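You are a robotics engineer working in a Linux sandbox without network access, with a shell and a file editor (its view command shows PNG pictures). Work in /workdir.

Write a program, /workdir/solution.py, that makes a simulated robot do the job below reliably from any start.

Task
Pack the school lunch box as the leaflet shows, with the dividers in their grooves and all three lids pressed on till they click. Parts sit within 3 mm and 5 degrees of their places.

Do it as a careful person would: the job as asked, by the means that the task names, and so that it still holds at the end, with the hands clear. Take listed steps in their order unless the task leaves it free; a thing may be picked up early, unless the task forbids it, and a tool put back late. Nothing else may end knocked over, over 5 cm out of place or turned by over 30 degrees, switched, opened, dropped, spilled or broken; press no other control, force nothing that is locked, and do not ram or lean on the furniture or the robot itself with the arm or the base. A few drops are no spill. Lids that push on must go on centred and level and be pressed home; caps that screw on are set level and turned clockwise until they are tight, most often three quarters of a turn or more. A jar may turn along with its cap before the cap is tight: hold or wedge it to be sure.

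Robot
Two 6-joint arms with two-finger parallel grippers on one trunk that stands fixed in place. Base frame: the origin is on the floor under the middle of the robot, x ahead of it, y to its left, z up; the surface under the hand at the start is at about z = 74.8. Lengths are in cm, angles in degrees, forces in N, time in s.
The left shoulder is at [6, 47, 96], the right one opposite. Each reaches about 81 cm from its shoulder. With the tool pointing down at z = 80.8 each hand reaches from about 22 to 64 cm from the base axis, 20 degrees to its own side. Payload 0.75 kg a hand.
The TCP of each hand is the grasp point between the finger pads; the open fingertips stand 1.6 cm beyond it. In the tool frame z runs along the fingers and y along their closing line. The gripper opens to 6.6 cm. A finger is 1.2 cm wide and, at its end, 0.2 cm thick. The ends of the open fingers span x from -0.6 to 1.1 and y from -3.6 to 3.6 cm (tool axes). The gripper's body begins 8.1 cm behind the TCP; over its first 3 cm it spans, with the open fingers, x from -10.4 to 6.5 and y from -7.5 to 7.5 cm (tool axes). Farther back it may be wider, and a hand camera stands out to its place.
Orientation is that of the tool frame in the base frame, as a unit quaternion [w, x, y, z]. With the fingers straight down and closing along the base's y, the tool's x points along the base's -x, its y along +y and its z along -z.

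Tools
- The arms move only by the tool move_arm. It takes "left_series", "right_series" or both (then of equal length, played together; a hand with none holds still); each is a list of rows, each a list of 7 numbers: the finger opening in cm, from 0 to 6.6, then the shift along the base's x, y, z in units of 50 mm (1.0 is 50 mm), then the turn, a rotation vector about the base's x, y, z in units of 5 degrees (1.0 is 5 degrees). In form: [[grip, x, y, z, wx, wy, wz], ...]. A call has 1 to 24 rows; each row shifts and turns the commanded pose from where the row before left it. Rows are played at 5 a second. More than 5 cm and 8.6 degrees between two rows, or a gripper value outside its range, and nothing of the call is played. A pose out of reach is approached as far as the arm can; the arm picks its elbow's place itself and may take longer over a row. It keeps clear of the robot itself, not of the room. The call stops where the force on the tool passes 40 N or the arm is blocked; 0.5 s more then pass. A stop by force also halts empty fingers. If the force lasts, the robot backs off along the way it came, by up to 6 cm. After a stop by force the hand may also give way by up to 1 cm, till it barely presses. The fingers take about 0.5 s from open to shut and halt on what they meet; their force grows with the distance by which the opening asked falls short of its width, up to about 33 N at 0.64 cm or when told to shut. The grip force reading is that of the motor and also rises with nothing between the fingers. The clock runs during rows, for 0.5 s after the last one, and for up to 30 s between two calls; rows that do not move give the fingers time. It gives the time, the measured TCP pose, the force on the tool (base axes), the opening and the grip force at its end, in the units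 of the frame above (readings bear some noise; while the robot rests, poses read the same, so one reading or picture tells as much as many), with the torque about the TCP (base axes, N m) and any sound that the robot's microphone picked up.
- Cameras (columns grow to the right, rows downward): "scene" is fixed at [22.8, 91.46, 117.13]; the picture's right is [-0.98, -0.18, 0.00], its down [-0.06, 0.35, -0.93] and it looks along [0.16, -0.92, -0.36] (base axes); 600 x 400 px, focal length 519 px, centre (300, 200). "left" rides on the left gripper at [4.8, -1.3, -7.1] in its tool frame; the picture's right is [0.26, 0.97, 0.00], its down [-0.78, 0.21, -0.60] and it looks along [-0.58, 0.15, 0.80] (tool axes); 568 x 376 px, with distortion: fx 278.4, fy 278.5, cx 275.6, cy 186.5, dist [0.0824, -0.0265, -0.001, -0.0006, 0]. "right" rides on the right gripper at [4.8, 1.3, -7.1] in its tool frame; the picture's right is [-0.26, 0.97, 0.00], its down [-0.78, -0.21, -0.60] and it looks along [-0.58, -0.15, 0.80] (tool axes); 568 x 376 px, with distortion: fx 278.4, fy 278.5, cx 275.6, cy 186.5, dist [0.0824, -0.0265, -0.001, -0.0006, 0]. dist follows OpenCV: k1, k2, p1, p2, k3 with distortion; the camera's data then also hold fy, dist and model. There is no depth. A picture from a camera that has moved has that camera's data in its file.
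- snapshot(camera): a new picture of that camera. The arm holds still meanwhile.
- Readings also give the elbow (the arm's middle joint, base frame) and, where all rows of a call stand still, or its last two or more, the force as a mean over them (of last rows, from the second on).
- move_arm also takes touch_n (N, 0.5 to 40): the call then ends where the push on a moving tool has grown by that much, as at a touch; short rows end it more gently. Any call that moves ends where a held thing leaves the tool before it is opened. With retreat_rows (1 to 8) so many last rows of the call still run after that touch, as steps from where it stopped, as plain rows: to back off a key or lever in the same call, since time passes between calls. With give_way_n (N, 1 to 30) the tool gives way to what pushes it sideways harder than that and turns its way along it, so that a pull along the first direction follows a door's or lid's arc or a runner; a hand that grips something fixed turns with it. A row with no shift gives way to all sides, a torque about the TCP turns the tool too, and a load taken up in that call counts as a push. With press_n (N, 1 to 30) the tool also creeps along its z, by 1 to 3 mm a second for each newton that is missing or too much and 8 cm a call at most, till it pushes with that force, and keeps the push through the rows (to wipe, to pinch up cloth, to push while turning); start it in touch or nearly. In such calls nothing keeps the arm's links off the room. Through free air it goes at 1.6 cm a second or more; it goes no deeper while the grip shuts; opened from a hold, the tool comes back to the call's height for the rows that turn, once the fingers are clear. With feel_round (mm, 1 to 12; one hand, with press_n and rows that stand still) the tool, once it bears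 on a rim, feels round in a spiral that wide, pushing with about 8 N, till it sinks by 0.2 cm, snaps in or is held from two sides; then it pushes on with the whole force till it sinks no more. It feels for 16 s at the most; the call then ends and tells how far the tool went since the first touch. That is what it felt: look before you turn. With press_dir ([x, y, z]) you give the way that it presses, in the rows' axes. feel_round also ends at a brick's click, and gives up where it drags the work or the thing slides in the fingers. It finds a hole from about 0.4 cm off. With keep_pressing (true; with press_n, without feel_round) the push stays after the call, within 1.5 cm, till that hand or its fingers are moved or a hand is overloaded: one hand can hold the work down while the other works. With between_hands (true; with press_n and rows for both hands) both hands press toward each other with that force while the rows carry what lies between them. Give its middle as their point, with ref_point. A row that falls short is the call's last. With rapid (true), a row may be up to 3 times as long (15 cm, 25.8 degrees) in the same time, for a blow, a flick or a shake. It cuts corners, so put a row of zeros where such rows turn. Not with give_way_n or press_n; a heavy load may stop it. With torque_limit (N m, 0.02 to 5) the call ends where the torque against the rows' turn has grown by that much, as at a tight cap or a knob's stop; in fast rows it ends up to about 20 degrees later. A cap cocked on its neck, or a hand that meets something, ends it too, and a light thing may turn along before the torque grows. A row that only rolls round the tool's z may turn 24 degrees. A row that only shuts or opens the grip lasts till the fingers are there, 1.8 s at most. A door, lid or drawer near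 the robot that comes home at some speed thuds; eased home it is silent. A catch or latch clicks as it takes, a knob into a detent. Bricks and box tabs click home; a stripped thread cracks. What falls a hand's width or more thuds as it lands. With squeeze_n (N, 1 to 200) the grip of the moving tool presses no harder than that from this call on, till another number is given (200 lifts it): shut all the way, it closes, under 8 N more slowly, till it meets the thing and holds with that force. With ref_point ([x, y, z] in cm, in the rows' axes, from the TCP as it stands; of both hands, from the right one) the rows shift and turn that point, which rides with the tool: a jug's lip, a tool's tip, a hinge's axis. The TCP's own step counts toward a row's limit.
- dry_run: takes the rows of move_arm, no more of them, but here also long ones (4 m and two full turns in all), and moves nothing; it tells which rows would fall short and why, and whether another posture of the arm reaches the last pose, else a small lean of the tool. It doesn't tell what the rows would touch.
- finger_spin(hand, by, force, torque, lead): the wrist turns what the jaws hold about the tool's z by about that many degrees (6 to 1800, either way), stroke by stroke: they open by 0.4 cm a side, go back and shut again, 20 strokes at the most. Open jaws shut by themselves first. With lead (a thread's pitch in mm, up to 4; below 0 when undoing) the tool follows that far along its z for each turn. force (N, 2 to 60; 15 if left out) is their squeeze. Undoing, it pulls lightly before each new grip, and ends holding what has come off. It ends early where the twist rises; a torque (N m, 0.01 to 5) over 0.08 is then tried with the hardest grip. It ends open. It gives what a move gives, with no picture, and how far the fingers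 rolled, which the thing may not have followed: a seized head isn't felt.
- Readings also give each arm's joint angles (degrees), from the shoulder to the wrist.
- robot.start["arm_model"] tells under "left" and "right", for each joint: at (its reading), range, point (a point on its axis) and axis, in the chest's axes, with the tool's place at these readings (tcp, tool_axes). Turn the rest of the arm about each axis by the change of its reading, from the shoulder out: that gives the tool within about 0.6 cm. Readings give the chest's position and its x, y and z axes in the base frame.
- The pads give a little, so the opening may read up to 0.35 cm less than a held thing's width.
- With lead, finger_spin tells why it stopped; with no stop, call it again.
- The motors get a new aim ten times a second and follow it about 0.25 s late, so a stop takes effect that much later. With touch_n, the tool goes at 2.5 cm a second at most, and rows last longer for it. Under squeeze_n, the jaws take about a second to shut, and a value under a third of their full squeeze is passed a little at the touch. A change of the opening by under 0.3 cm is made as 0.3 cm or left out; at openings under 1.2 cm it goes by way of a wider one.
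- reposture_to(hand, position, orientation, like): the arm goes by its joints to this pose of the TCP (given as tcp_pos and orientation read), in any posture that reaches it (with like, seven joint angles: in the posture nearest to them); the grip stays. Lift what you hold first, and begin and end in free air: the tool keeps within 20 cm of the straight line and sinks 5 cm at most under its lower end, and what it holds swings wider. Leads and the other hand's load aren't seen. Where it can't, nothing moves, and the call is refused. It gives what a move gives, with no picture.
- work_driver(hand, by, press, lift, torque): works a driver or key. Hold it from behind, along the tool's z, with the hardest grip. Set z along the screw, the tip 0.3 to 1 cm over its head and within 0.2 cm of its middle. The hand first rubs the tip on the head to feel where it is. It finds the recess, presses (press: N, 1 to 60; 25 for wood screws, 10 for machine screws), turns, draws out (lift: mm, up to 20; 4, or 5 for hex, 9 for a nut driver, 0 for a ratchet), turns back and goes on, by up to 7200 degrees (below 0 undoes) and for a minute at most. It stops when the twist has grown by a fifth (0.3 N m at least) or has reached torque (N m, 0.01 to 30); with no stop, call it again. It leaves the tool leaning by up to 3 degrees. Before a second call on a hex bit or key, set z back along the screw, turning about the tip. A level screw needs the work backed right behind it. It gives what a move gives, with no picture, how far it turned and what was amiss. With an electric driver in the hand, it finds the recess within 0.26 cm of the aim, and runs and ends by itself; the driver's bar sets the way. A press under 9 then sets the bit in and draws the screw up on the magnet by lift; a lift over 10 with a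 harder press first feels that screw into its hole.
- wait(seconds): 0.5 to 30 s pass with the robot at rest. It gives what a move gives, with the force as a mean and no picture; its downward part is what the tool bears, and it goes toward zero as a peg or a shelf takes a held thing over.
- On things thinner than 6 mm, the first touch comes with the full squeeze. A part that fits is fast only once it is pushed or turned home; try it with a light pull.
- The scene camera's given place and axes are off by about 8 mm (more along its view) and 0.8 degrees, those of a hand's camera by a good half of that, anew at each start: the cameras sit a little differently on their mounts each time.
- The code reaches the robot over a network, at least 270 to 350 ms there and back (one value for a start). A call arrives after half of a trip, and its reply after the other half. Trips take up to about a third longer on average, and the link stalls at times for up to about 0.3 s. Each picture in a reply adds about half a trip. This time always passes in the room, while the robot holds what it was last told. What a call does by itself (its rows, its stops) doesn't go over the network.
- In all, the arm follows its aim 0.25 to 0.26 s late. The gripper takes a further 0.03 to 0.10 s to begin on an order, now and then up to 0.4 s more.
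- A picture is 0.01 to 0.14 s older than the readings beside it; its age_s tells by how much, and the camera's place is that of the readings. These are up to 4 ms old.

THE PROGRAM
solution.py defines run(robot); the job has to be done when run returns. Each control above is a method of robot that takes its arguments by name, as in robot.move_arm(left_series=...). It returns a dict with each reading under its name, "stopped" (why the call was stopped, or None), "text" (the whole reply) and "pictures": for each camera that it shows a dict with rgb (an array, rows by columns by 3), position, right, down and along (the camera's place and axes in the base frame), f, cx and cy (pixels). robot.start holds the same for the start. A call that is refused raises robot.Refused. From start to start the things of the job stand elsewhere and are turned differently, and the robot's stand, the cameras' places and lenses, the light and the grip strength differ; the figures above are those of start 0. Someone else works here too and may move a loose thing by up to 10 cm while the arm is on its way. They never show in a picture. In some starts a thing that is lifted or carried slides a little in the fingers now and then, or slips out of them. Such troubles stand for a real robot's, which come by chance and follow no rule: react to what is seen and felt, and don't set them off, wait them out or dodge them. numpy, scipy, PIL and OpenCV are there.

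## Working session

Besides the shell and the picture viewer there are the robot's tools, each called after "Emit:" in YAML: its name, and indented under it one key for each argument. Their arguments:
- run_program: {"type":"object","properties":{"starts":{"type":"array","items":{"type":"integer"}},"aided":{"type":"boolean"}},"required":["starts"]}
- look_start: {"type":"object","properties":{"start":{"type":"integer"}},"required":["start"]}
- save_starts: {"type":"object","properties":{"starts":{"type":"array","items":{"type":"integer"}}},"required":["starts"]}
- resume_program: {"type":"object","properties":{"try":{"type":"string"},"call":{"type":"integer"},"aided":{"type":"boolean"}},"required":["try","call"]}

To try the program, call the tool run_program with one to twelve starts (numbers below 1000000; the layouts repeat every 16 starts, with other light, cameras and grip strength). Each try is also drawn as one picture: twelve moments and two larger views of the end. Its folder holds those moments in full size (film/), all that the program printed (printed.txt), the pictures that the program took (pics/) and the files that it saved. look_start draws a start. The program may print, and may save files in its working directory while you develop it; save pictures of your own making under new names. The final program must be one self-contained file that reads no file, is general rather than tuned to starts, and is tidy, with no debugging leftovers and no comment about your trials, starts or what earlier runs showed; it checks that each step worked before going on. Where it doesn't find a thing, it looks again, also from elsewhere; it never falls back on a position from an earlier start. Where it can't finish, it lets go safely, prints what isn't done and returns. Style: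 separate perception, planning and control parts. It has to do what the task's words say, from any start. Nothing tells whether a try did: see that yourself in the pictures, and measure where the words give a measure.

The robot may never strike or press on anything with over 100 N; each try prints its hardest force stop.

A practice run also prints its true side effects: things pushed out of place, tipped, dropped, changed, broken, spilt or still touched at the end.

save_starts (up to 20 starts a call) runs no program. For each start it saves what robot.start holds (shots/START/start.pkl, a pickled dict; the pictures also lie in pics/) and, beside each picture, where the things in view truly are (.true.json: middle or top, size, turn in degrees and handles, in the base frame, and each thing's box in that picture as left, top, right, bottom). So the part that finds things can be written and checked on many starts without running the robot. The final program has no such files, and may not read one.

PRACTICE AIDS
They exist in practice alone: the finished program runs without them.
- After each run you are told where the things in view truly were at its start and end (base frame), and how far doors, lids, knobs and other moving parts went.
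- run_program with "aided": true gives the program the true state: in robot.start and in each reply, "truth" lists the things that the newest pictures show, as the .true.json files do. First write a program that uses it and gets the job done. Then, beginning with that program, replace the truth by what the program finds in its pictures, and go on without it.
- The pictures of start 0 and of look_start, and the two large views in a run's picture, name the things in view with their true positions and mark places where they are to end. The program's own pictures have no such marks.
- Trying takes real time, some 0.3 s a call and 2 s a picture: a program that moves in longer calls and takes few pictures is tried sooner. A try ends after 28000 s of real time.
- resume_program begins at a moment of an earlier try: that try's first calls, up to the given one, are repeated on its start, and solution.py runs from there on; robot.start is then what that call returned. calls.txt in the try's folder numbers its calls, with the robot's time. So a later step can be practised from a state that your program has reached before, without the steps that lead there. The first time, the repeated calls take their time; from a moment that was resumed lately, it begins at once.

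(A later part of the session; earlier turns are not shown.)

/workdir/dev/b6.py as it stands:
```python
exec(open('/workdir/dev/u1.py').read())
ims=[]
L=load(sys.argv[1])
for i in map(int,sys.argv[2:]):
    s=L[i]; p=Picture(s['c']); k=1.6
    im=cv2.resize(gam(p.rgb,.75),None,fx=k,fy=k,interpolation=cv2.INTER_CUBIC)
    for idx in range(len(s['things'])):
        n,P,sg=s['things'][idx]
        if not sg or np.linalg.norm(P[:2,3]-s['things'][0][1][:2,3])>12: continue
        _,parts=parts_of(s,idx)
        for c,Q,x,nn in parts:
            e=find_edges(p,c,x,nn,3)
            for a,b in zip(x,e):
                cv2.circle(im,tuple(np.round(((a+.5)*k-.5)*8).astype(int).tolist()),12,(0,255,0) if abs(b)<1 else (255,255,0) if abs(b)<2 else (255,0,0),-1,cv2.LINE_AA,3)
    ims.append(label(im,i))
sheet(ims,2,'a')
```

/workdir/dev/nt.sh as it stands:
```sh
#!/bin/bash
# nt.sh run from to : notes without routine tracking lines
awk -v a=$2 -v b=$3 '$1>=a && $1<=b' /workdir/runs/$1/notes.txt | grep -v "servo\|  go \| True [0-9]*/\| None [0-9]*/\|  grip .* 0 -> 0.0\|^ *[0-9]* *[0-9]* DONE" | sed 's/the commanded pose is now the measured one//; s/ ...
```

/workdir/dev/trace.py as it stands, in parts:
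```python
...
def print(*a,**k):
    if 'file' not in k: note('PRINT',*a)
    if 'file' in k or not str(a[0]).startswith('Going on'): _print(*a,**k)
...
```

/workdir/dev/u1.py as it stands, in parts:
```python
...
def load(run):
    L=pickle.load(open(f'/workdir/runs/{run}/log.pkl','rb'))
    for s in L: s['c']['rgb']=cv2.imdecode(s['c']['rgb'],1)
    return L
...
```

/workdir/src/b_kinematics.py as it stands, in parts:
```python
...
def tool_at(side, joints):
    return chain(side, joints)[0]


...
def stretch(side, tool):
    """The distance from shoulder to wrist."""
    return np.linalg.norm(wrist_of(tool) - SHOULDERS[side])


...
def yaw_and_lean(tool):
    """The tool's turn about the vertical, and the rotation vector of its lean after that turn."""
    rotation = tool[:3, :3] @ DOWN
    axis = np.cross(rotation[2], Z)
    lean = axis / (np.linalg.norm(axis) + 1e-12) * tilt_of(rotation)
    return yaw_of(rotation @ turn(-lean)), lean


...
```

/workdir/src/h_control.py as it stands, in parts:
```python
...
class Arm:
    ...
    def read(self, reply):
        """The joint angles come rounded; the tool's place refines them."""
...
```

View /workdir/tmp/a.png

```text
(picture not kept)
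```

```bash
cd /workdir; cat src/h_control.py src/b_kinematics.py
```

```text
# =============================================================================
# Control: moving the arms
# =============================================================================
class Joints:
    """Sag and friction of an arm's soft joints, learnt from where the arm comes to rest."""
    STIFFNESS = np.array([2.0, 4.4, 3.9, 0.6, 1.2, 0.25])  # N m a degree
    FRICTION = np.array([0.19, 1.0, 0.38, 0.25, 0.35, 0.33])  # degrees by which a joint trails
    STILL = np.array([0.05, 0.08, 0.12, 0.12, 0.12, 0.2])  # a smaller turn isn't asked for

    def __init__(self):
        self.terms = np.c_[[0, -0.1, 0.25, 0, 0, 0], self.FRICTION]
        self.spread = np.array([np.diag([0.5 * f, 0.15 * f]) ** 2 for f in self.FRICTION])

    @staticmethod
    def loading(angles):
        """How the arm's weight adds to each joint's sag, and by what factor it changes its friction."""
        _, points, axes = chain("left", angles)
        load = np.linalg.norm((points[3] + 8 * axes[5] - points[0])[:2]) / 50
        return np.array([0, 1.7 * load, 0, 0, 0, 0]), np.array([1, 0.28 + 0.9 * load, 1, 1, 1, 1])

    def aim(self, angles, senses):
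        """The command under which joints that turn in those senses arrive at those angles."""
        sag, factors = self.loading(angles)
        return angles - sag - self.terms[:, 0] + self.terms[:, 1] * factors * senses

    def learn(self, angles, misses, senses, travel):
        factors = self.loading(angles)[1]
        for j, friction in enumerate(self.FRICTION):
            self.spread[j] += np.diag([0.03 + 0.15 * friction * min(travel / 40, 1), 0.01 * friction]) ** 2
            if senses[j]:
                row = np.array([1, -senses[j] * factors[j]])
                gain = self.spread[j] @ row / (row @ self.spread[j] @ row + 0.13 ** 2)
                self.terms[j] += gain * np.clip(misses[j], -0.5, 0.5)
                self.spread[j] -= np.outer(gain, row @ self.spread[j])


def paced(costs):
    """Where along a path each row ends, if a row may cost one: gentle at both ends."""
    total = max(costs.sum(), 1e-6)
    count = int(total) + 3
    rows = np.arange(count)
    speeds = np.minimum(np.minimum((rows + 1) / 2, 0.15 * 2.0 ** (count - 1 - rows)), 1)
    while speeds.sum() < total:
        speeds = np.insert(speeds, len(speeds) // 2, 1)
    marks = np.cumsum(speeds) / speeds.sum() * total
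    return np.interp(marks, np.r_[0, np.cumsum(costs)], np.arange(len(costs) + 1))


class Arm:
    """Moves one hand along true poses."""

    def __init__(self, robot, hand):
        self.robot, self.hand, self.side = robot, hand, hand.side
        self.joints = Joints()
        self.grip, self.adrift, self.clicks, self.mounts = OPEN, False, 0, []
        self.read(robot.start)
        self.command = tool_at(self.side, self.joints.aim(hand.flange.readings, 0))

    @property
    def pose(self):
        return self.hand.tool.pose

    def read(self, reply):
        """The joint angles come rounded; the tool's place refines them."""
        self.reply = reply
        self.clicks += bool(re.search(r"heard:.*(snap|click)", reply["text"]))
        mirror = -1 if self.side == "left" else 1
        angles = np.array(reply[self.side + "_joint angles"])[[0, 1, 3, 4, 5, 6]] * [mirror, 1, 1, mirror, 1, mirror]
        place = tool_at(self.side, angles)[:3, 3]
        self.hand.read(angles + np.linalg.pinv(lever_arms(self.side, angles, place), 0.1)
                       @ (reply[self.side + "_tcp_pos"] - place))
        self.hand.opening = reply[self.side + "_gripper_width"]

    def read_camera(self, picture):
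        """A picture's place tells the joint angles finely, once the first few have shown how it rides on the tool."""
        nominal = camera_mount(self.side)
        if len(self.mounts) < 10:
            self.mounts.append(step_of(inverse(tool_at(self.side, self.hand.flange.readings) @ nominal) @ picture.given))
        self.hand.read(joints_for(self.side, picture.given @ inverse(nominal @ nudge(np.mean(self.mounts, 0)))))

    def play(self, commands, **options):
        """Send commanded poses as rows; tells why they were stopped, if so."""
        rows = []
        for command in commands:
            shift = command[:3, 3] - self.command[:3, 3]
            rotation = turn_vector(command[:3, :3] @ self.command[:3, :3].T)
            count = int(max(np.linalg.norm(shift) / 4.8, np.linalg.norm(rotation) / 8.4)) + 1
            rows += [[float(self.grip), *map(float, np.r_[shift, rotation] / 5 / count)]] * count
            self.command = command
        for part in np.array_split(np.array(rows), (len(rows) + 23) // 24):
            self.read(self.robot.move_arm(**{self.side + "_series": part.tolist()}, **options))
            stopped = self.reply["stopped"] or ("out of reach" if "hand out of reach" in self.reply["text"] else None)
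            if stopped:
                return self.lose_command(stopped)
        return None

    def lose_command(self, reason):
        """The arm isn't where it was sent, so its commanded pose is only roughly known."""
        self.command, self.adrift = tool_at(self.side, self.hand.flange.readings), True
        return reason

    def follow(self, path, pace=3.5, free=True, **options):
        """Go along close true poses by so many cm a row, making up for sag and friction."""
        start = self.hand.flange.readings
        joints = np.array([self.hand.readings_for(tool) for tool in path])
        steps = np.array([gap(a, b) for a, b in zip(path, path[1:])])
        costs = np.max([steps[:, 0] / pace, steps[:, 1] / (2.2 * pace),
                        np.abs(np.diff(joints, axis=0)).max(1) / (3 * pace)], axis=0)
        anchor, senses, commands = start.copy(), np.zeros(6), []
        for at in paced(costs):
            angles = np.array([np.interp(at, np.arange(len(path)), joint) for joint in joints.T])
            moving = np.abs(angles - anchor) > Joints.STILL
            senses[moving], anchor[moving] = np.sign(angles - anchor)[moving], angles[moving]
            commands.append(tool_at(self.side, self.joints.aim(angles, senses)))
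        commands += [commands[-1]] * 2 + [tool_at(self.side, self.joints.aim(angles, 0))]
        stopped = self.play(commands, **options)
        if free and not stopped:
            if not self.adrift and gap(self.pose, path[-1])[0] > 1.7:
                self.adrift = True
                return "it fell short"
            misses = self.hand.flange.readings - angles
            self.joints.learn(angles, misses, senses * (not self.adrift), np.linalg.norm(angles - start))
        return stopped

    def go(self, target, pace=1.0, **options):
        return self.follow(line(self.pose, target), pace, **options)

    def push(self, force):
        """Press straight down with about that force, and let up again."""
        angles = self.hand.flange.readings
        torques = -lever_arms(self.side, angles, tool_at(self.side, angles)[:3, 3])[2] / DEG / 100
        resting = self.joints.aim(angles, 0)
        loaded = self.joints.aim(angles, np.clip(torques * 20, -1, 1)) + force * torques / Joints.STIFFNESS
        shares = [0.25, 0.5, 0.7, 0.85, 1, 1, 1, 1]
        stopped = self.play([tool_at(self.side, resting + share * (loaded - resting)) for share in shares])
        self.play([tool_at(self.side, self.joints.aim(self.hand.flange.readings, 0))] * 2)
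        return stopped

    def anchor(self):
        """Put the commanded pose at a known place again, as is needed after a stop."""
        command = tool_at(self.side, self.joints.aim(self.hand.flange.readings, 0))
        vector = turn_vector(command[:3, :3]) * DEG
        angle = np.linalg.norm(vector)
        try:
            self.read(self.robot.reposture_to(
                hand=self.side, position=command[:3, 3].tolist(), like=self.reply[self.side + "_joint angles"],
                orientation=np.r_[np.cos(angle / 2), np.sin(angle / 2) * vector / angle].tolist()))
        except self.robot.Refused:
            return
        self.command, self.adrift = command, bool(self.reply["stopped"])

    def set_grip(self, opening, rows=3, **options):
        self.grip = opening
        return self.play([self.command] * rows, **options)


# =============================================================================
# Kinematics
# =============================================================================
SIDES = ("left", "right")
SHOULDERS = {"left": np.array([6.0, 47.0, 96.0]), "right": np.array([6.0, -47.0, 96.0])}
UPPER_ARM, UPPER_ARM_BEND, FOREARM, HAND = 30.594, 11.31, 30.0, 19.99
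JOINT_RANGES = np.array([[-175, 175], [-104, 70], [2, 157], [-175, 175], [-105, 126], [-175, 175]])
DOWN = np.diag([-1.0, 1.0, -1.0])
OPEN = 6.6


def about_y(angle):
    c, s = np.cos(angle * DEG), np.sin(angle * DEG)
    return np.array([[c, 0, s], [0, 1, 0], [-s, 0, c]])


def about_z(angle):
    c, s = np.cos(angle * DEG), np.sin(angle * DEG)
    return np.array([[c, -s, 0], [s, c, 0], [0, 0, 1]])


def leaning(yaw, lean):
    """The tool pointing down, leaning forward about its level closing line."""
    return about_z(yaw) @ about_y(-lean) @ DOWN


def chain(side, joints):
    """The tool's pose, and each joint's point and axis."""
    waist = about_z(joints[0])
    forearm = waist @ about_y(joints[1] + joints[2])
    rolled = forearm @ about_z(joints[3])
    hand = rolled @ about_y(joints[4]) @ about_z(joints[5])
    shoulder = SHOULDERS[side]
    elbow = shoulder + (waist @ about_y(joints[1] + UPPER_ARM_BEND))[:, 2] * UPPER_ARM
    wrist = elbow + forearm[:, 2] * FOREARM
    points = np.array([shoulder, shoulder, elbow, wrist, wrist, wrist])
    axes = np.array([Z, waist[:, 1], waist[:, 1], forearm[:, 2], rolled[:, 1], hand[:, 2]])
    return pose(wrist + hand[:, 2] * HAND, hand), points, axes


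def tool_at(side, joints):
    return chain(side, joints)[0]


def wrist_of(tool):
    return tool[:3, 3] - tool[:3, 2] * HAND


def stretch(side, tool):
    """The distance from shoulder to wrist."""
    return np.linalg.norm(wrist_of(tool) - SHOULDERS[side])


def joints_for(side, tool):
    """The joint angles, elbow up, that put the tool at a pose."""
    x, y, z = wrist_of(tool) - SHOULDERS[side]
    cosine = (x * x + y * y + z * z - UPPER_ARM ** 2 - FOREARM ** 2) / (2 * UPPER_ARM * FOREARM)
    bend = np.arccos(np.clip(cosine, -1, 1))
    waist = np.arctan2(y, x) / DEG
    upper = (np.arctan2(np.hypot(x, y), z)
             - np.arctan2(FOREARM * np.sin(bend), UPPER_ARM + FOREARM * np.cos(bend))) / DEG
    rest = (about_z(waist) @ about_y(upper + bend / DEG)).T @ tool[:3, :3]
    return np.array([waist, upper - UPPER_ARM_BEND, bend / DEG + UPPER_ARM_BEND,
                     np.arctan2(rest[1, 2], rest[0, 2]) / DEG,
                     np.arccos(np.clip(rest[2, 2], -1, 1)) / DEG,
                     np.arctan2(rest[2, 1], -rest[2, 0]) / DEG])


def lever_arms(side, joints, point):
    """How far a point that rides with the tool moves for a degree of each joint."""
    _, points, axes = chain(side, joints)
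    return np.cross(axes, point - points).T * DEG


def within_range(joints, margin):
    """Whether joint angles keep off their stops, and the wrist off its dead centre."""
    margins = margin * np.array([1, 0.3, 1, 1, 1, 1])
    inside = (joints > JOINT_RANGES[:, 0] + margins) & (joints < JOINT_RANGES[:, 1] - margins)
    return inside.all() and joints[4] > margin


def yaw_and_lean(tool):
    """The tool's turn about the vertical, and the rotation vector of its lean after that turn."""
    rotation = tool[:3, :3] @ DOWN
    axis = np.cross(rotation[2], Z)
    lean = axis / (np.linalg.norm(axis) + 1e-12) * tilt_of(rotation)
    return yaw_of(rotation @ turn(-lean)), lean


def line(start, goal):
    """Close poses on the straight way from one pose to another."""
    distance, angle = gap(start, goal)
    return [between(start, goal, share) for share in np.linspace(0, 1, int(max(distance, angle / 3)) + 2)]


def sweep(side, start, goal):
    """Close poses along which the wrist goes straight and the hand turns the way its joints allow."""
    (yaw, lean), (last_yaw, last_lean) = yaw_and_lean(start), yaw_and_lean(goal)
    short = wrap(last_yaw - yaw)
    for swing in (short, short - np.copysign(360, short)):
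        count = int(max(gap(start, goal)[0] / 1.5, abs(swing) / 4, np.linalg.norm(last_lean - lean) / 3)) + 2
        path = []
        for share in np.linspace(0, 1, count):
            rotation = about_z(yaw + share * swing) @ turn(lean + share * (last_lean - lean)) @ DOWN
            position = (1 - share) * wrist_of(start) + share * wrist_of(goal) + HAND * rotation[:, 2]
            position[2] = (1 - share) * start[2, 3] + share * goal[2, 3]
            path.append(pose(position, rotation))
        joints = np.array([joints_for(side, tool) for tool in path])
        if np.abs(np.diff(joints, axis=0)).max() < 60 and all(within_range(q, 5.0) for q in joints[1:-1]):
            return path
    return None
```

```bash
cd /workdir; grep -h -A14 "slide freezer.*1.5$" runs/01[0-7]_*/notes.txt /dev/null -H | grep "slide\|INSPECT" | cut -c1-190 | head -40; python - <<'E'
exec(open('/workdir/dev/u1.py').read())
M=pickle.load(open('/workdir/runs/017_start44/moves.pkl','rb'))
np.set_printoptions(precision=2,suppress=True,linewidth=200)
for m in M:
    if 173<=m['call']<=180 or 187<=m['call']<=196:
        T=tool_at(m['side'],m['target']);E=tool_at(m['side'],m['end'])
        print(m['call'],m['side'],m['free'],T[:3,3],(E-T)[:3,3],m['force'],round(stretch(m['side'],T),1),m['end']-m['target'],yaw_and_lean(T))
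E
```

```text
runs/016_start34/notes.txt: 209   683 slide freezer block [-4.42  0.    1.55] goal[ 56.24 -27.31  77.58] 1.5
runs/016_start34/notes.txt- 220   717  INSPECT freezer block true [ 20.1 -20.9   2. ] foot 1.2 y-2 t0 est [ 20.47 -20.85   1.97] y88.3 t0.1
runs/017_start44/notes.txt: 172   625 slide freezer block [-4.42  0.    1.55] goal[ 61.36 -22.94  77.55] 1.5
runs/017_start44/notes.txt- 183   660  INSPECT freezer block true [ 11.3 -24.2   2. ] foot 1.2 y0 t0 est [ 20.26 -28.9    2.09] y88.2 t0.3
runs/017_start44/notes.txt: 186   673 slide freezer block [-4.42  0.    1.55] goal[ 61.09 -23.06  77.54] 1.5
runs/017_start44/notes.txt- 203   738  INSPECT freezer block true [ 11.3 -24.2   2. ] foot 1.2 y0 t0 est [ 20.03 -29.02   2.09] y86.7 t0.3
runs/017_start44/notes.txt: 206   751 slide freezer block [-4.42  0.    1.55] goal[ 60.75 -23.22  77.54] 1.5
runs/017_start44/notes.txt- 223   815  INSPECT freezer block true [ 11.3 -24.2   2. ] foot 1.2 y0 t0 est [ 20.08 -29.02   2.08] y86.7 t0.3
runs/017_start44/notes.txt: 226   828 slide freezer block [-4.42  0.    1.55] goal[ 60.83 -23.2   77.54] 1.5
runs/017_start44/notes.txt- 242   889  INSPECT freezer block true [ 11.3 -24.2   2. ] foot 1.2 y0 t0 est [ 19.91 -29.21   2.07] y85.3 t0.3
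runs/017_start44/notes.txt: 259   941 slide freezer block [-4.42  0.    1.55] goal[ 60.47 -23.37  77.54] 1.5
runs/017_start44/notes.txt- 275   999  INSPECT freezer block true [ 11.3 -24.2   2. ] foot 1.2 y0 t0 est [ 18.6  -30.29   2.05] y79.7 t0.3
runs/017_start44/notes.txt: 293  1056 slide freezer block [-4.42  0.    1.55] goal[ 58.86 -24.37  77.54] 1.5
runs/017_start44/notes.txt- 306  1101  INSPECT freezer block true [ 11.3 -24.2   2. ] foot 1.2 y0 t0 est [ 18.11 -30.72   2.05] y77.2 t0.3
173 right True [ 67.65 -20.44  84.16] [ 0.01 -0.07  0.1 ] [-13.3, -4.6, -2.1] 55.3 [-0.13 -0.05 -0.15  0.3   0.36 -0.35] (np.float64(27.61073579247203), array([  2.42, -37.28,   0.  ]))
174 right True [ 67.63 -20.46  80.38] [-0.05  0.1  -0.03] [0.2, 0.0, -2.2] 55.1 [ 0.06 -0.01  0.13  0.29 -0.17 -0.46] (np.float64(27.56350807765198), array([  2.47, -37.31,   0.  ]))
175 right True [ 67.54 -20.41  79.25] [0.06 0.06 0.18] [-4.7, -2.2, -2.7] 55.1 [ 0.05 -0.07 -0.19 -0.2   0.14  0.43] (np.float64(27.58423801703935), array([  2.57, -37.3 ,   0.  ]))
176 right False [ 67.54 -20.41  78.7 ] [0.07 0.09 0.28] [5.2, 2.3, -1.9] 55.1 [ 0.   -0.19 -0.08  0.35  0.03 -0.4 ] (np.float64(27.579982610172323), array([  2.58, -37.3 ,   0.  ]))
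177 right False [ 60.41 -23.72  78.84] [0.06 0.12 0.12] [2.1, 2.6, -2.2] 47.1 [ 0.05 -0.05  0.05  1.49 -0.31 -1.38] (np.float64(27.813630154225528), array([  3.1 , -37.96,   0.  ]))
178 right True [ 60.4  -23.67  80.85] [ 0.12 -0.    0.26] [3.5, -0.2, -1.3] 47.0 [-0.06 -0.18 -0.12  0.11  0.06  0.08] (np.float64(27.6834954691911), array([  3.08, -38.22,   0.  ]))
179 right True [ 60.52 -23.73  84.14] [-0.09  0.12  0.06] [0.7, 0.4, -0.7] 47.2 [-0.   -0.1   0.07  1.21  0.2  -1.22] (np.float64(27.43168914791437), array([  3.07, -38.35,   0.  ]))
187 right True [ 67.25 -20.66  84.13] [-0.02  0.18 -0.07] [11.1, 3.9, -0.3] 54.8 [ 0.07  0.22 -0.31  0.42  0.21 -0.55] (np.float64(27.65383159768814), array([  2.39, -37.27,   0.  ]))
188 right True [ 67.28 -20.63  80.37] [-0.09  0.06 -0.13] [2.4, 1.0, -1.8] 54.7 [ 0.05  0.1  -0.02  0.07  0.16  0.12] (np.float64(27.571826281606192), array([  2.48, -37.29,   0.  ]))
189 right True [ 67.2  -20.59  79.22] [-0.07  0.   -0.15] [6.7, 2.9, -2.5] 54.7 [-0.02  0.19 -0.23  0.12  0.48 -0.23] (np.float64(27.593429311772205), array([  2.66, -37.28,   0.  ]))
190 right False [ 67.2  -20.59  78.68] [0.11 0.03 0.29] [-1.7, -0.1, -2.8] 54.7 [ 0.02 -0.23  0.01 -0.14 -0.19  0.26] (np.float64(27.589763828877494), array([  2.67, -37.28,   0.  ]))
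191 right False [ 60.16 -23.93  78.84] [ 0.02 -0.22  0.01] [-4.5, -1.2, -0.9] 46.7 [-0.16 -0.1   0.11 -0.78  0.    0.77] (np.float64(27.559760983464653), array([  3.17, -38.09,   0.  ]))
192 right False [ 53.03 -28.18  79.54] [ 0.01 -0.21 -0.06] [4.7, 1.5, -4.9] 37.7 [-0.22  0.01  0.01 -0.98 -0.11  0.51] (np.float64(27.625354968438447), array([  3.37, -41.37,   0.  ]))
195 right False [ 46.55 -40.    79.79] [ 0.02 -0.12 -0.04] [-3.7, -2.0, -1.6] 29.1 [-0.21  0.06 -0.15 -0.84 -0.12  0.61] (np.float64(27.28574311118097), array([  2.82, -42.15,   0.  ]))
```

```bash
cd /workdir; bash dev/nt.sh 017_start56 40 150 200 | head -60; grep ends runs/017_start56/notes.txt
```

```text
 42 290 found 39 [('sandwich', 0)]
 42 290 move_to purple pot P[ 48.5 -17. 76. ] <right c0.2 at[0.25 0. ] y0 l10 t60,30>
 42 290 take purple pot <right c0.2 at[0.25 0. ] y0 l10 t60,30>
 49 314 grip right 0 -> 5.32 27.0
 50 317 set_down right goal[ 48.5 -17. 76. ] 2.0
 57 339 drag P[36.5 -0.54 74.8 ]
 66 362 grip left 0 -> 0.64 26.8
 74 387 INSPECT lunch box true [36.8, -0.3] 1 est [36.83 -0.44] 0.7
 74 387 take long divider <left c1.1 at[-1.93 0. ] y0 l10 t0,0>
 76 393 #47 adopt long divider m1.05 [39.1 38.81 76. ] y-90 t0 [39.0, 38.8, 78.0]
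 80 404 grip left 0 -> 0.2 26.8
 81 407 slot_in left goal[0. 3.6 0.33] 0
 92 448 ends [-0.04 -0.07 2.66 -0.04 -0.14 2.76] true [-0.03 3.9 5. ] foot 2.9 y91 t0 est [-0.05 3.5 5.09] y0.3 t0.4
 93 453 LETGO long divider fall 0.00 true [0.03 3.8 2.6 ] foot 0.5 y92 t0 est [-0. 3.48 2.67] y0.4 t0.5
 100 475 INSPECT long divider true [-0.07 3.8 2.4 ] foot 0.4 y92 t0 est [-0.02 3.55 2.52] y0.0 t0.3
 100 475 take long divider <left c4.1 at[2.96 0. ] y0 l-20 t0,0>
 102 481 #63 adopt long divider m1.03 [34.76 38.83 75.99] y-90 t0 [34.7, 38.8, 78.0]
 107 494 grip left 0 -> 0.2 26.9
 108 497 slot_in left goal[ 0. -3.6 0.33] 0
 116 530 ends [-0.14 0.45 2.68 -0.05 0.52 4.29] true [ 0.25 -4.31 5.9 ] foot 3.0 y-89 t6 est [ 0.32 -4.09 5.88] y179.7 t6.2
 116 530 !! slot_in Trouble('the long divider missed its grooves')
 116 530 PRINT Going on after a mishap: the long divider missed its grooves.
 116 530 slot_in left goal[ 0. -3.6 0.33] 0.15
 124 560 ends [0.16 0.64 2.46 0.16 0.63 2.84] true [-0.06 -4.5 5. ] foot 2.7 y-88 t2 est [-0.11 -4.24 5.03] y-179.9 t1.5
 124 560 !! slot_in Trouble('the long divider missed its grooves')
 124 560 PRINT Going on after a mishap: the long divider missed its grooves.
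 124 560 slot_in left goal[ 0. -3.6 0.33] -0.15
 134 596 !! slot_in Trouble("the long divider can't be lined up with its place")
 134 596 PRINT Going on after a mishap: the long divider can't be lined up with its place.
 134 596 slot_in left goal[ 0. -3.6 0.33] 0
 140 616 ends [-0.04 0.45 2.12 0.14 0.47 4.41] true [ 0.35 -4.31 5.6 ] foot 2.5 y-88 t9 est [ 0.27 -4.08 5.67] y179.9 t8.8
 140 616 !! slot_in Trouble('the long divider missed its grooves')
 140 616 PRINT Going on after a mishap: the long divider missed its grooves.
 140 616 slot_in left goal[ 0. -3.6 0.33] 0.3
 140 616 !! slot_in Trouble("the long divider can't be brought to its place")
 140 616 PRINT Going on after a mishap: the long divider can't be brought to its place.
 140 616 slot_in left goal[ 0. -3.6 0.33] -0.3
 140 616 !! slot_in Trouble("the long divider can't be brought to its place")
 140 616 PRINT Going on after a mishap: the long divider can't be brought to its place.
 140 616 slot_in left goal[ 0. -3.6 0.33] 0
 140 616 !! slot_in Trouble("the long divider can't be brought to its place")
 140 616 PRINT Going on after a mishap: the long divider can't be brought to its place.
 140 616 slot_in left goal[ 0. -3.6 0.33] 0.15
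 140 616 !! slot_in Trouble("the long divider can't be brought to its place")
 140 616 PRINT Going on after a mishap: the long divider can't be brought to its place.
 140 616 slot_in left goal[ 0. -3.6 0.33] -0.15
 140 616 !! slot_in Trouble("the long divider can't be brought to its place")
 140 616 PRINT Going on after a mishap: the long divider can't be brought to its place.
 140 616 slot_in left goal[ 0. -3.6 0.33] 0
 140 616 !! slot_in Trouble("the long divider can't be brought to its place")
 140 616 PRINT Going on after a mishap: the long divider can't be brought to its place.
 140 616 slot_in left goal[ 0. -3.6 0.33] 0.3
 140 616 !! slot_in Trouble("the long divider can't be brought to its place")
 140 616 PRINT Going on after a mishap: the long divider can't be brought to its place.
 140 616 slot_in left goal[ 0. -3.6 0.33] -0.3
 140 616 !! slot_in Trouble("the long divider can't be brought to its place")
 140 616 PRINT Going on after a mishap: the long divider can't be brought to its place.
 140 616 slot_in left goal[ 0. -3.6 0.33] 0
 140 616 !! slot_in Trouble("the long divider can't be brought to its place")
 140 616 PRINT Going on after a mishap: the long divider can't be brought to its place.
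  92   448    ends [-0.04 -0.07  2.66 -0.04 -0.14  2.76] true [-0.03  3.9   5.  ] foot 2.9 y91 t0 est [-0.05  3.5   5.09] y0.3 t0.4
 116   530    ends [-0.14  0.45  2.68 -0.05  0.52  4.29] true [ 0.25 -4.31  5.9 ] foot 3.0 y-89 t6 est [ 0.32 -4.09  5.88] y179.7 t6.2
 124   560    ends [0.16 0.64 2.46 0.16 0.63 2.84] true [-0.06 -4.5   5.  ] foot 2.7 y-88 t2 est [-0.11 -4.24  5.03] y-179.9 t1.5
 140   616    ends [-0.04  0.45  2.12  0.14  0.47  4.41] true [ 0.35 -4.31  5.6 ] foot 2.5 y-88 t9 est [ 0.27 -4.08  5.67] y179.9 t8.8
```

```bash
cd /workdir; awk '$1>=107 && $1<=135' runs/017_start56/notes.txt | cut -c1-200; python dev/b6.py 017_start56 67 68 73 74 75 76
```

```text
 107   494    grip left 0 -> 0.2 26.9
 108   497    #65 l long divider True 73/82 v0.35 true [-0.94 38.96  5.1 ] foot 3.1 y0 t0 est [-1.53 39.09  5.12] y-91.1 t0.3
 108   497 slot_in left goal[ 0.   -3.6   0.33] 0
 112   515    #66 l long divider True 72/80 v0.34 true [-0.13 -3.7  10.8 ] foot 8.0 y-89 t6 est [-0.13 -3.44 10.78] y179.5 t5.7
 112   515    #67 r long divider True 85/89 v1.27 true [-0.13 -3.7  10.8 ] foot 8.1 y-89 t6 est [-0.1  -3.44 10.81] y179.5 t5.8
 113   519    #68 l long divider True 74/82 v0.34 true [ 0.06 -3.9   8.  ] foot 5.3 y-89 t5 est [ 0.08 -3.64  7.94] y179.9 t5.2
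 113   519    #69 r long divider True 78/86 v1.27 true [ 0.06 -3.9   8.  ] foot 5.3 y-89 t5 est [ 0.12 -3.64  7.95] y180.0 t5.2
 113   519    servo [-0.04  0.04  0.06  0.13 -0.19 -0.04]
 114   523    go left err [ 0.15 -0.08  0.41] [-1.6, 3.2, -1.4]
 116   530    #70 l long divider True 68/81 v0.34 true [ 0.25 -4.31  5.9 ] foot 3.0 y-89 t6 est [-0.01 -4.1   5.66] y179.5 t1.7
 116   530    #71 r long divider True 78/83 v1.24 true [ 0.25 -4.31  5.9 ] foot 3.0 y-89 t6 est [ 0.32 -4.09  5.88] y179.7 t6.2
 116   530    ends [-0.14  0.45  2.68 -0.05  0.52  4.29] true [ 0.25 -4.31  5.9 ] foot 3.0 y-89 t6 est [ 0.32 -4.09  5.88] y179.7 t6.2
 116   530 !! slot_in Trouble('the long divider missed its grooves')
 116   530 PRINT Going on after a mishap: the long divider missed its grooves.
 116   530 slot_in left goal[ 0.   -3.6   0.33] 0.15
 118   537    #72 l long divider True 78/86 v0.32 true [ 0.26 -4.11 11.  ] foot 8.2 y-88 t5 est [ 0.09 -3.85 10.99] y179.9 t5.4
 118   537    #73 r long divider True 82/89 v1.24 true [ 0.26 -4.11 11.  ] foot 8.3 y-88 t5 est [ 0.13 -3.85 11.  ] y179.9 t5.3
 119   541    #74 l long divider True 82/92 v0.34 true [ 0.15 -4.21  7.8 ] foot 5.1 y-89 t5 est [-0.02 -3.95  7.86] y179.8 t5.0
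 119   541    #75 r long divider True 83/86 v1.25 true [ 0.15 -4.21  7.8 ] foot 5.1 y-89 t5 est [ 0.02 -3.96  7.86] y179.8 t5.0
 120   545    go left err [0.19 0.08 0.36] [-7.5, 16.7, -2.7]
 120   545    #76 l long divider True 81/92 v0.34 true [ 0.36 -4.11  8.3 ] foot 5.6 y-88 t5 est [ 0.24 -3.89  8.35] y-179.9 t4.9
 120   545    #77 r long divider True 82/88 v1.27 true [ 0.36 -4.11  8.3 ] foot 5.6 y-88 t5 est [ 0.26 -3.89  8.36] y-179.9 t4.9
 121   548    #78 l long divider True 81/91 v0.33 true [ 0.06 -4.1   7.8 ] foot 5.1 y-89 t5 est [-0.03 -3.87  7.87] y179.8 t5.1
 121   548    #79 r long divider True 83/86 v1.26 true [ 0.16 -4.11  7.8 ] foot 5.1 y-89 t5 est [-0.   -3.88  7.87] y179.8 t5.1
 121   548    servo [ 0.07  0.13 -0.02 -0.01 -0.13 -0.16]
 124   560    #80 l long divider True 83/92 v0.33 true [-0.06 -4.5   5.  ] foot 2.7 y-88 t2 est [-0.14 -4.24  5.01] y-180.0 t0.5
 124   560    #80 l sandwich None 15/39 v0.29 
 124   560    #81 r long divider True 74/74 v1.11 true [-0.06 -4.5   5.  ] foot 2.7 y-88 t2 est [-0.11 -4.24  5.03] y-179.9 t1.5
 124   560    ends [0.16 0.64 2.46 0.16 0.63 2.84] true [-0.06 -4.5   5.  ] foot 2.7 y-88 t2 est [-0.11 -4.24  5.03] y-179.9 t1.5
 124   560 !! slot_in Trouble('the long divider missed its grooves')
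 124   560 PRINT Going on after a mishap: the long divider missed its grooves.
 124   560 slot_in left goal[ 0.   -3.6   0.33] -0.15
 126   567    #82 l long divider True 81/92 v0.33 true [ 0.17 -3.81 10.9 ] foot 8.2 y-88 t5 est [ 0.05 -3.56 10.87] y-179.7 t5.1
 126   567    #83 r long divider True 83/88 v1.26 true [ 0.17 -3.81 10.9 ] foot 8.2 y-88 t5 est [ 0.07 -3.56 10.89] y-179.7 t4.8
 127   571    #84 l long divider True 81/93 v0.33 true [ 0.06 -3.9   8.2 ] foot 5.5 y-88 t5 est [ 0.   -3.64  8.2 ] y180.0 t5.1
 127   571    #85 r long divider True 77/86 v1.27 true [ 0.06 -3.9   8.2 ] foot 5.5 y-88 t5 est [ 0.04 -3.63  8.2 ] y-180.0 t5.0
 128   574    go left err [ 0.19 -0.11  0.52] [-3.2, 7.6, -1.0]
 128   574    #86 l long divider True 81/92 v0.32 true [ 0.26 -4.01  8.4 ] foot 5.8 y-88 t5 est [ 0.21 -3.74  8.44] y179.8 t4.9
 128   574    #87 r long divider True 79/88 v1.28 true [ 0.26 -4.01  8.4 ] foot 5.8 y-88 t5 est [ 0.23 -3.74  8.45] y179.9 t4.8
 129   578    go left err [ 0.1  -0.14  0.31] [0.4, 0.6, 0.1]
 129   578    #88 l long divider True 80/92 v0.32 true [ 0.16 -4.01  8.2 ] foot 5.5 y-89 t5 est [ 0.13 -3.78  8.21] y179.8 t4.9
 129   578    #89 r long divider True 81/88 v1.29 true [ 0.16 -4.01  8.2 ] foot 5.5 y-89 t5 est [ 0.14 -3.78  8.22] y179.8 t4.9
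 130   582    go left err [-0.02 -0.11  0.32] [-9.1, 15.9, -2.4]
 130   582    #90 l long divider True 84/94 v0.33 true [ 0.06 -4.    8.2 ] foot 5.5 y-88 t5 est [ 0.03 -3.77  8.3 ] y179.9 t5.1
 130   582    #91 r long divider True 80/88 v1.29 true [ 0.16 -4.01  8.2 ] foot 5.5 y-88 t5 est [ 0.05 -3.77  8.3 ] y179.9 t5.1
 131   585    #92 l long divider True 82/93 v0.32 true [ 0.16 -4.01  8.1 ] foot 5.4 y-89 t5 est [ 0.07 -3.73  8.19] y179.8 t4.9
 131   585    #93 r long divider True 81/87 v1.28 true [ 0.16 -4.01  8.1 ] foot 5.4 y-89 t5 est [ 0.09 -3.73  8.19] y179.8 t4.9
 132   589    #94 l long divider True 80/92 v0.32 true [ 0.06 -3.9   8.  ] foot 5.3 y-88 t5 est [ 0.02 -3.72  8.04] y180.0 t5.1
 132   589    #95 r long divider True 80/86 v1.27 true [ 0.06 -3.9   8.  ] foot 5.3 y-88 t5 est [ 0.04 -3.71  8.06] y-180.0 t5.0
 133   592    #96 l long divider True 81/92 v0.32 true [ 0.06 -3.9   7.9 ] foot 5.2 y-88 t5 est [ 0.02 -3.7   7.96] y180.0 t5.0
 133   592    #97 r long divider True 82/86 v1.27 true [ 0.06 -3.9   7.9 ] foot 5.2 y-88 t5 est [ 0.03 -3.7   7.97] y180.0 t5.0
 134   596 !! slot_in Trouble("the long divider can't be lined up with its place")
 134   596 PRINT Going on after a mishap: the long divider can't be lined up with its place.
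 134   596 slot_in left goal[ 0.   -3.6   0.33] 0
 135   598    go left err [-0.07  0.08 -0.64] [8.8, -18.7, 1.2]Traceback (most recent call last):
  File "/workdir/dev/b6.py", line 10, in <module>
    _,parts=parts_of(s,idx)
            ~~~~~~~~^^^^^^^
  File "<string>", line 32, in parts_of
  File "f_scene.py", line 30, in __init__
AttributeError: 'NoneType' object has no attribute 'hands'
```

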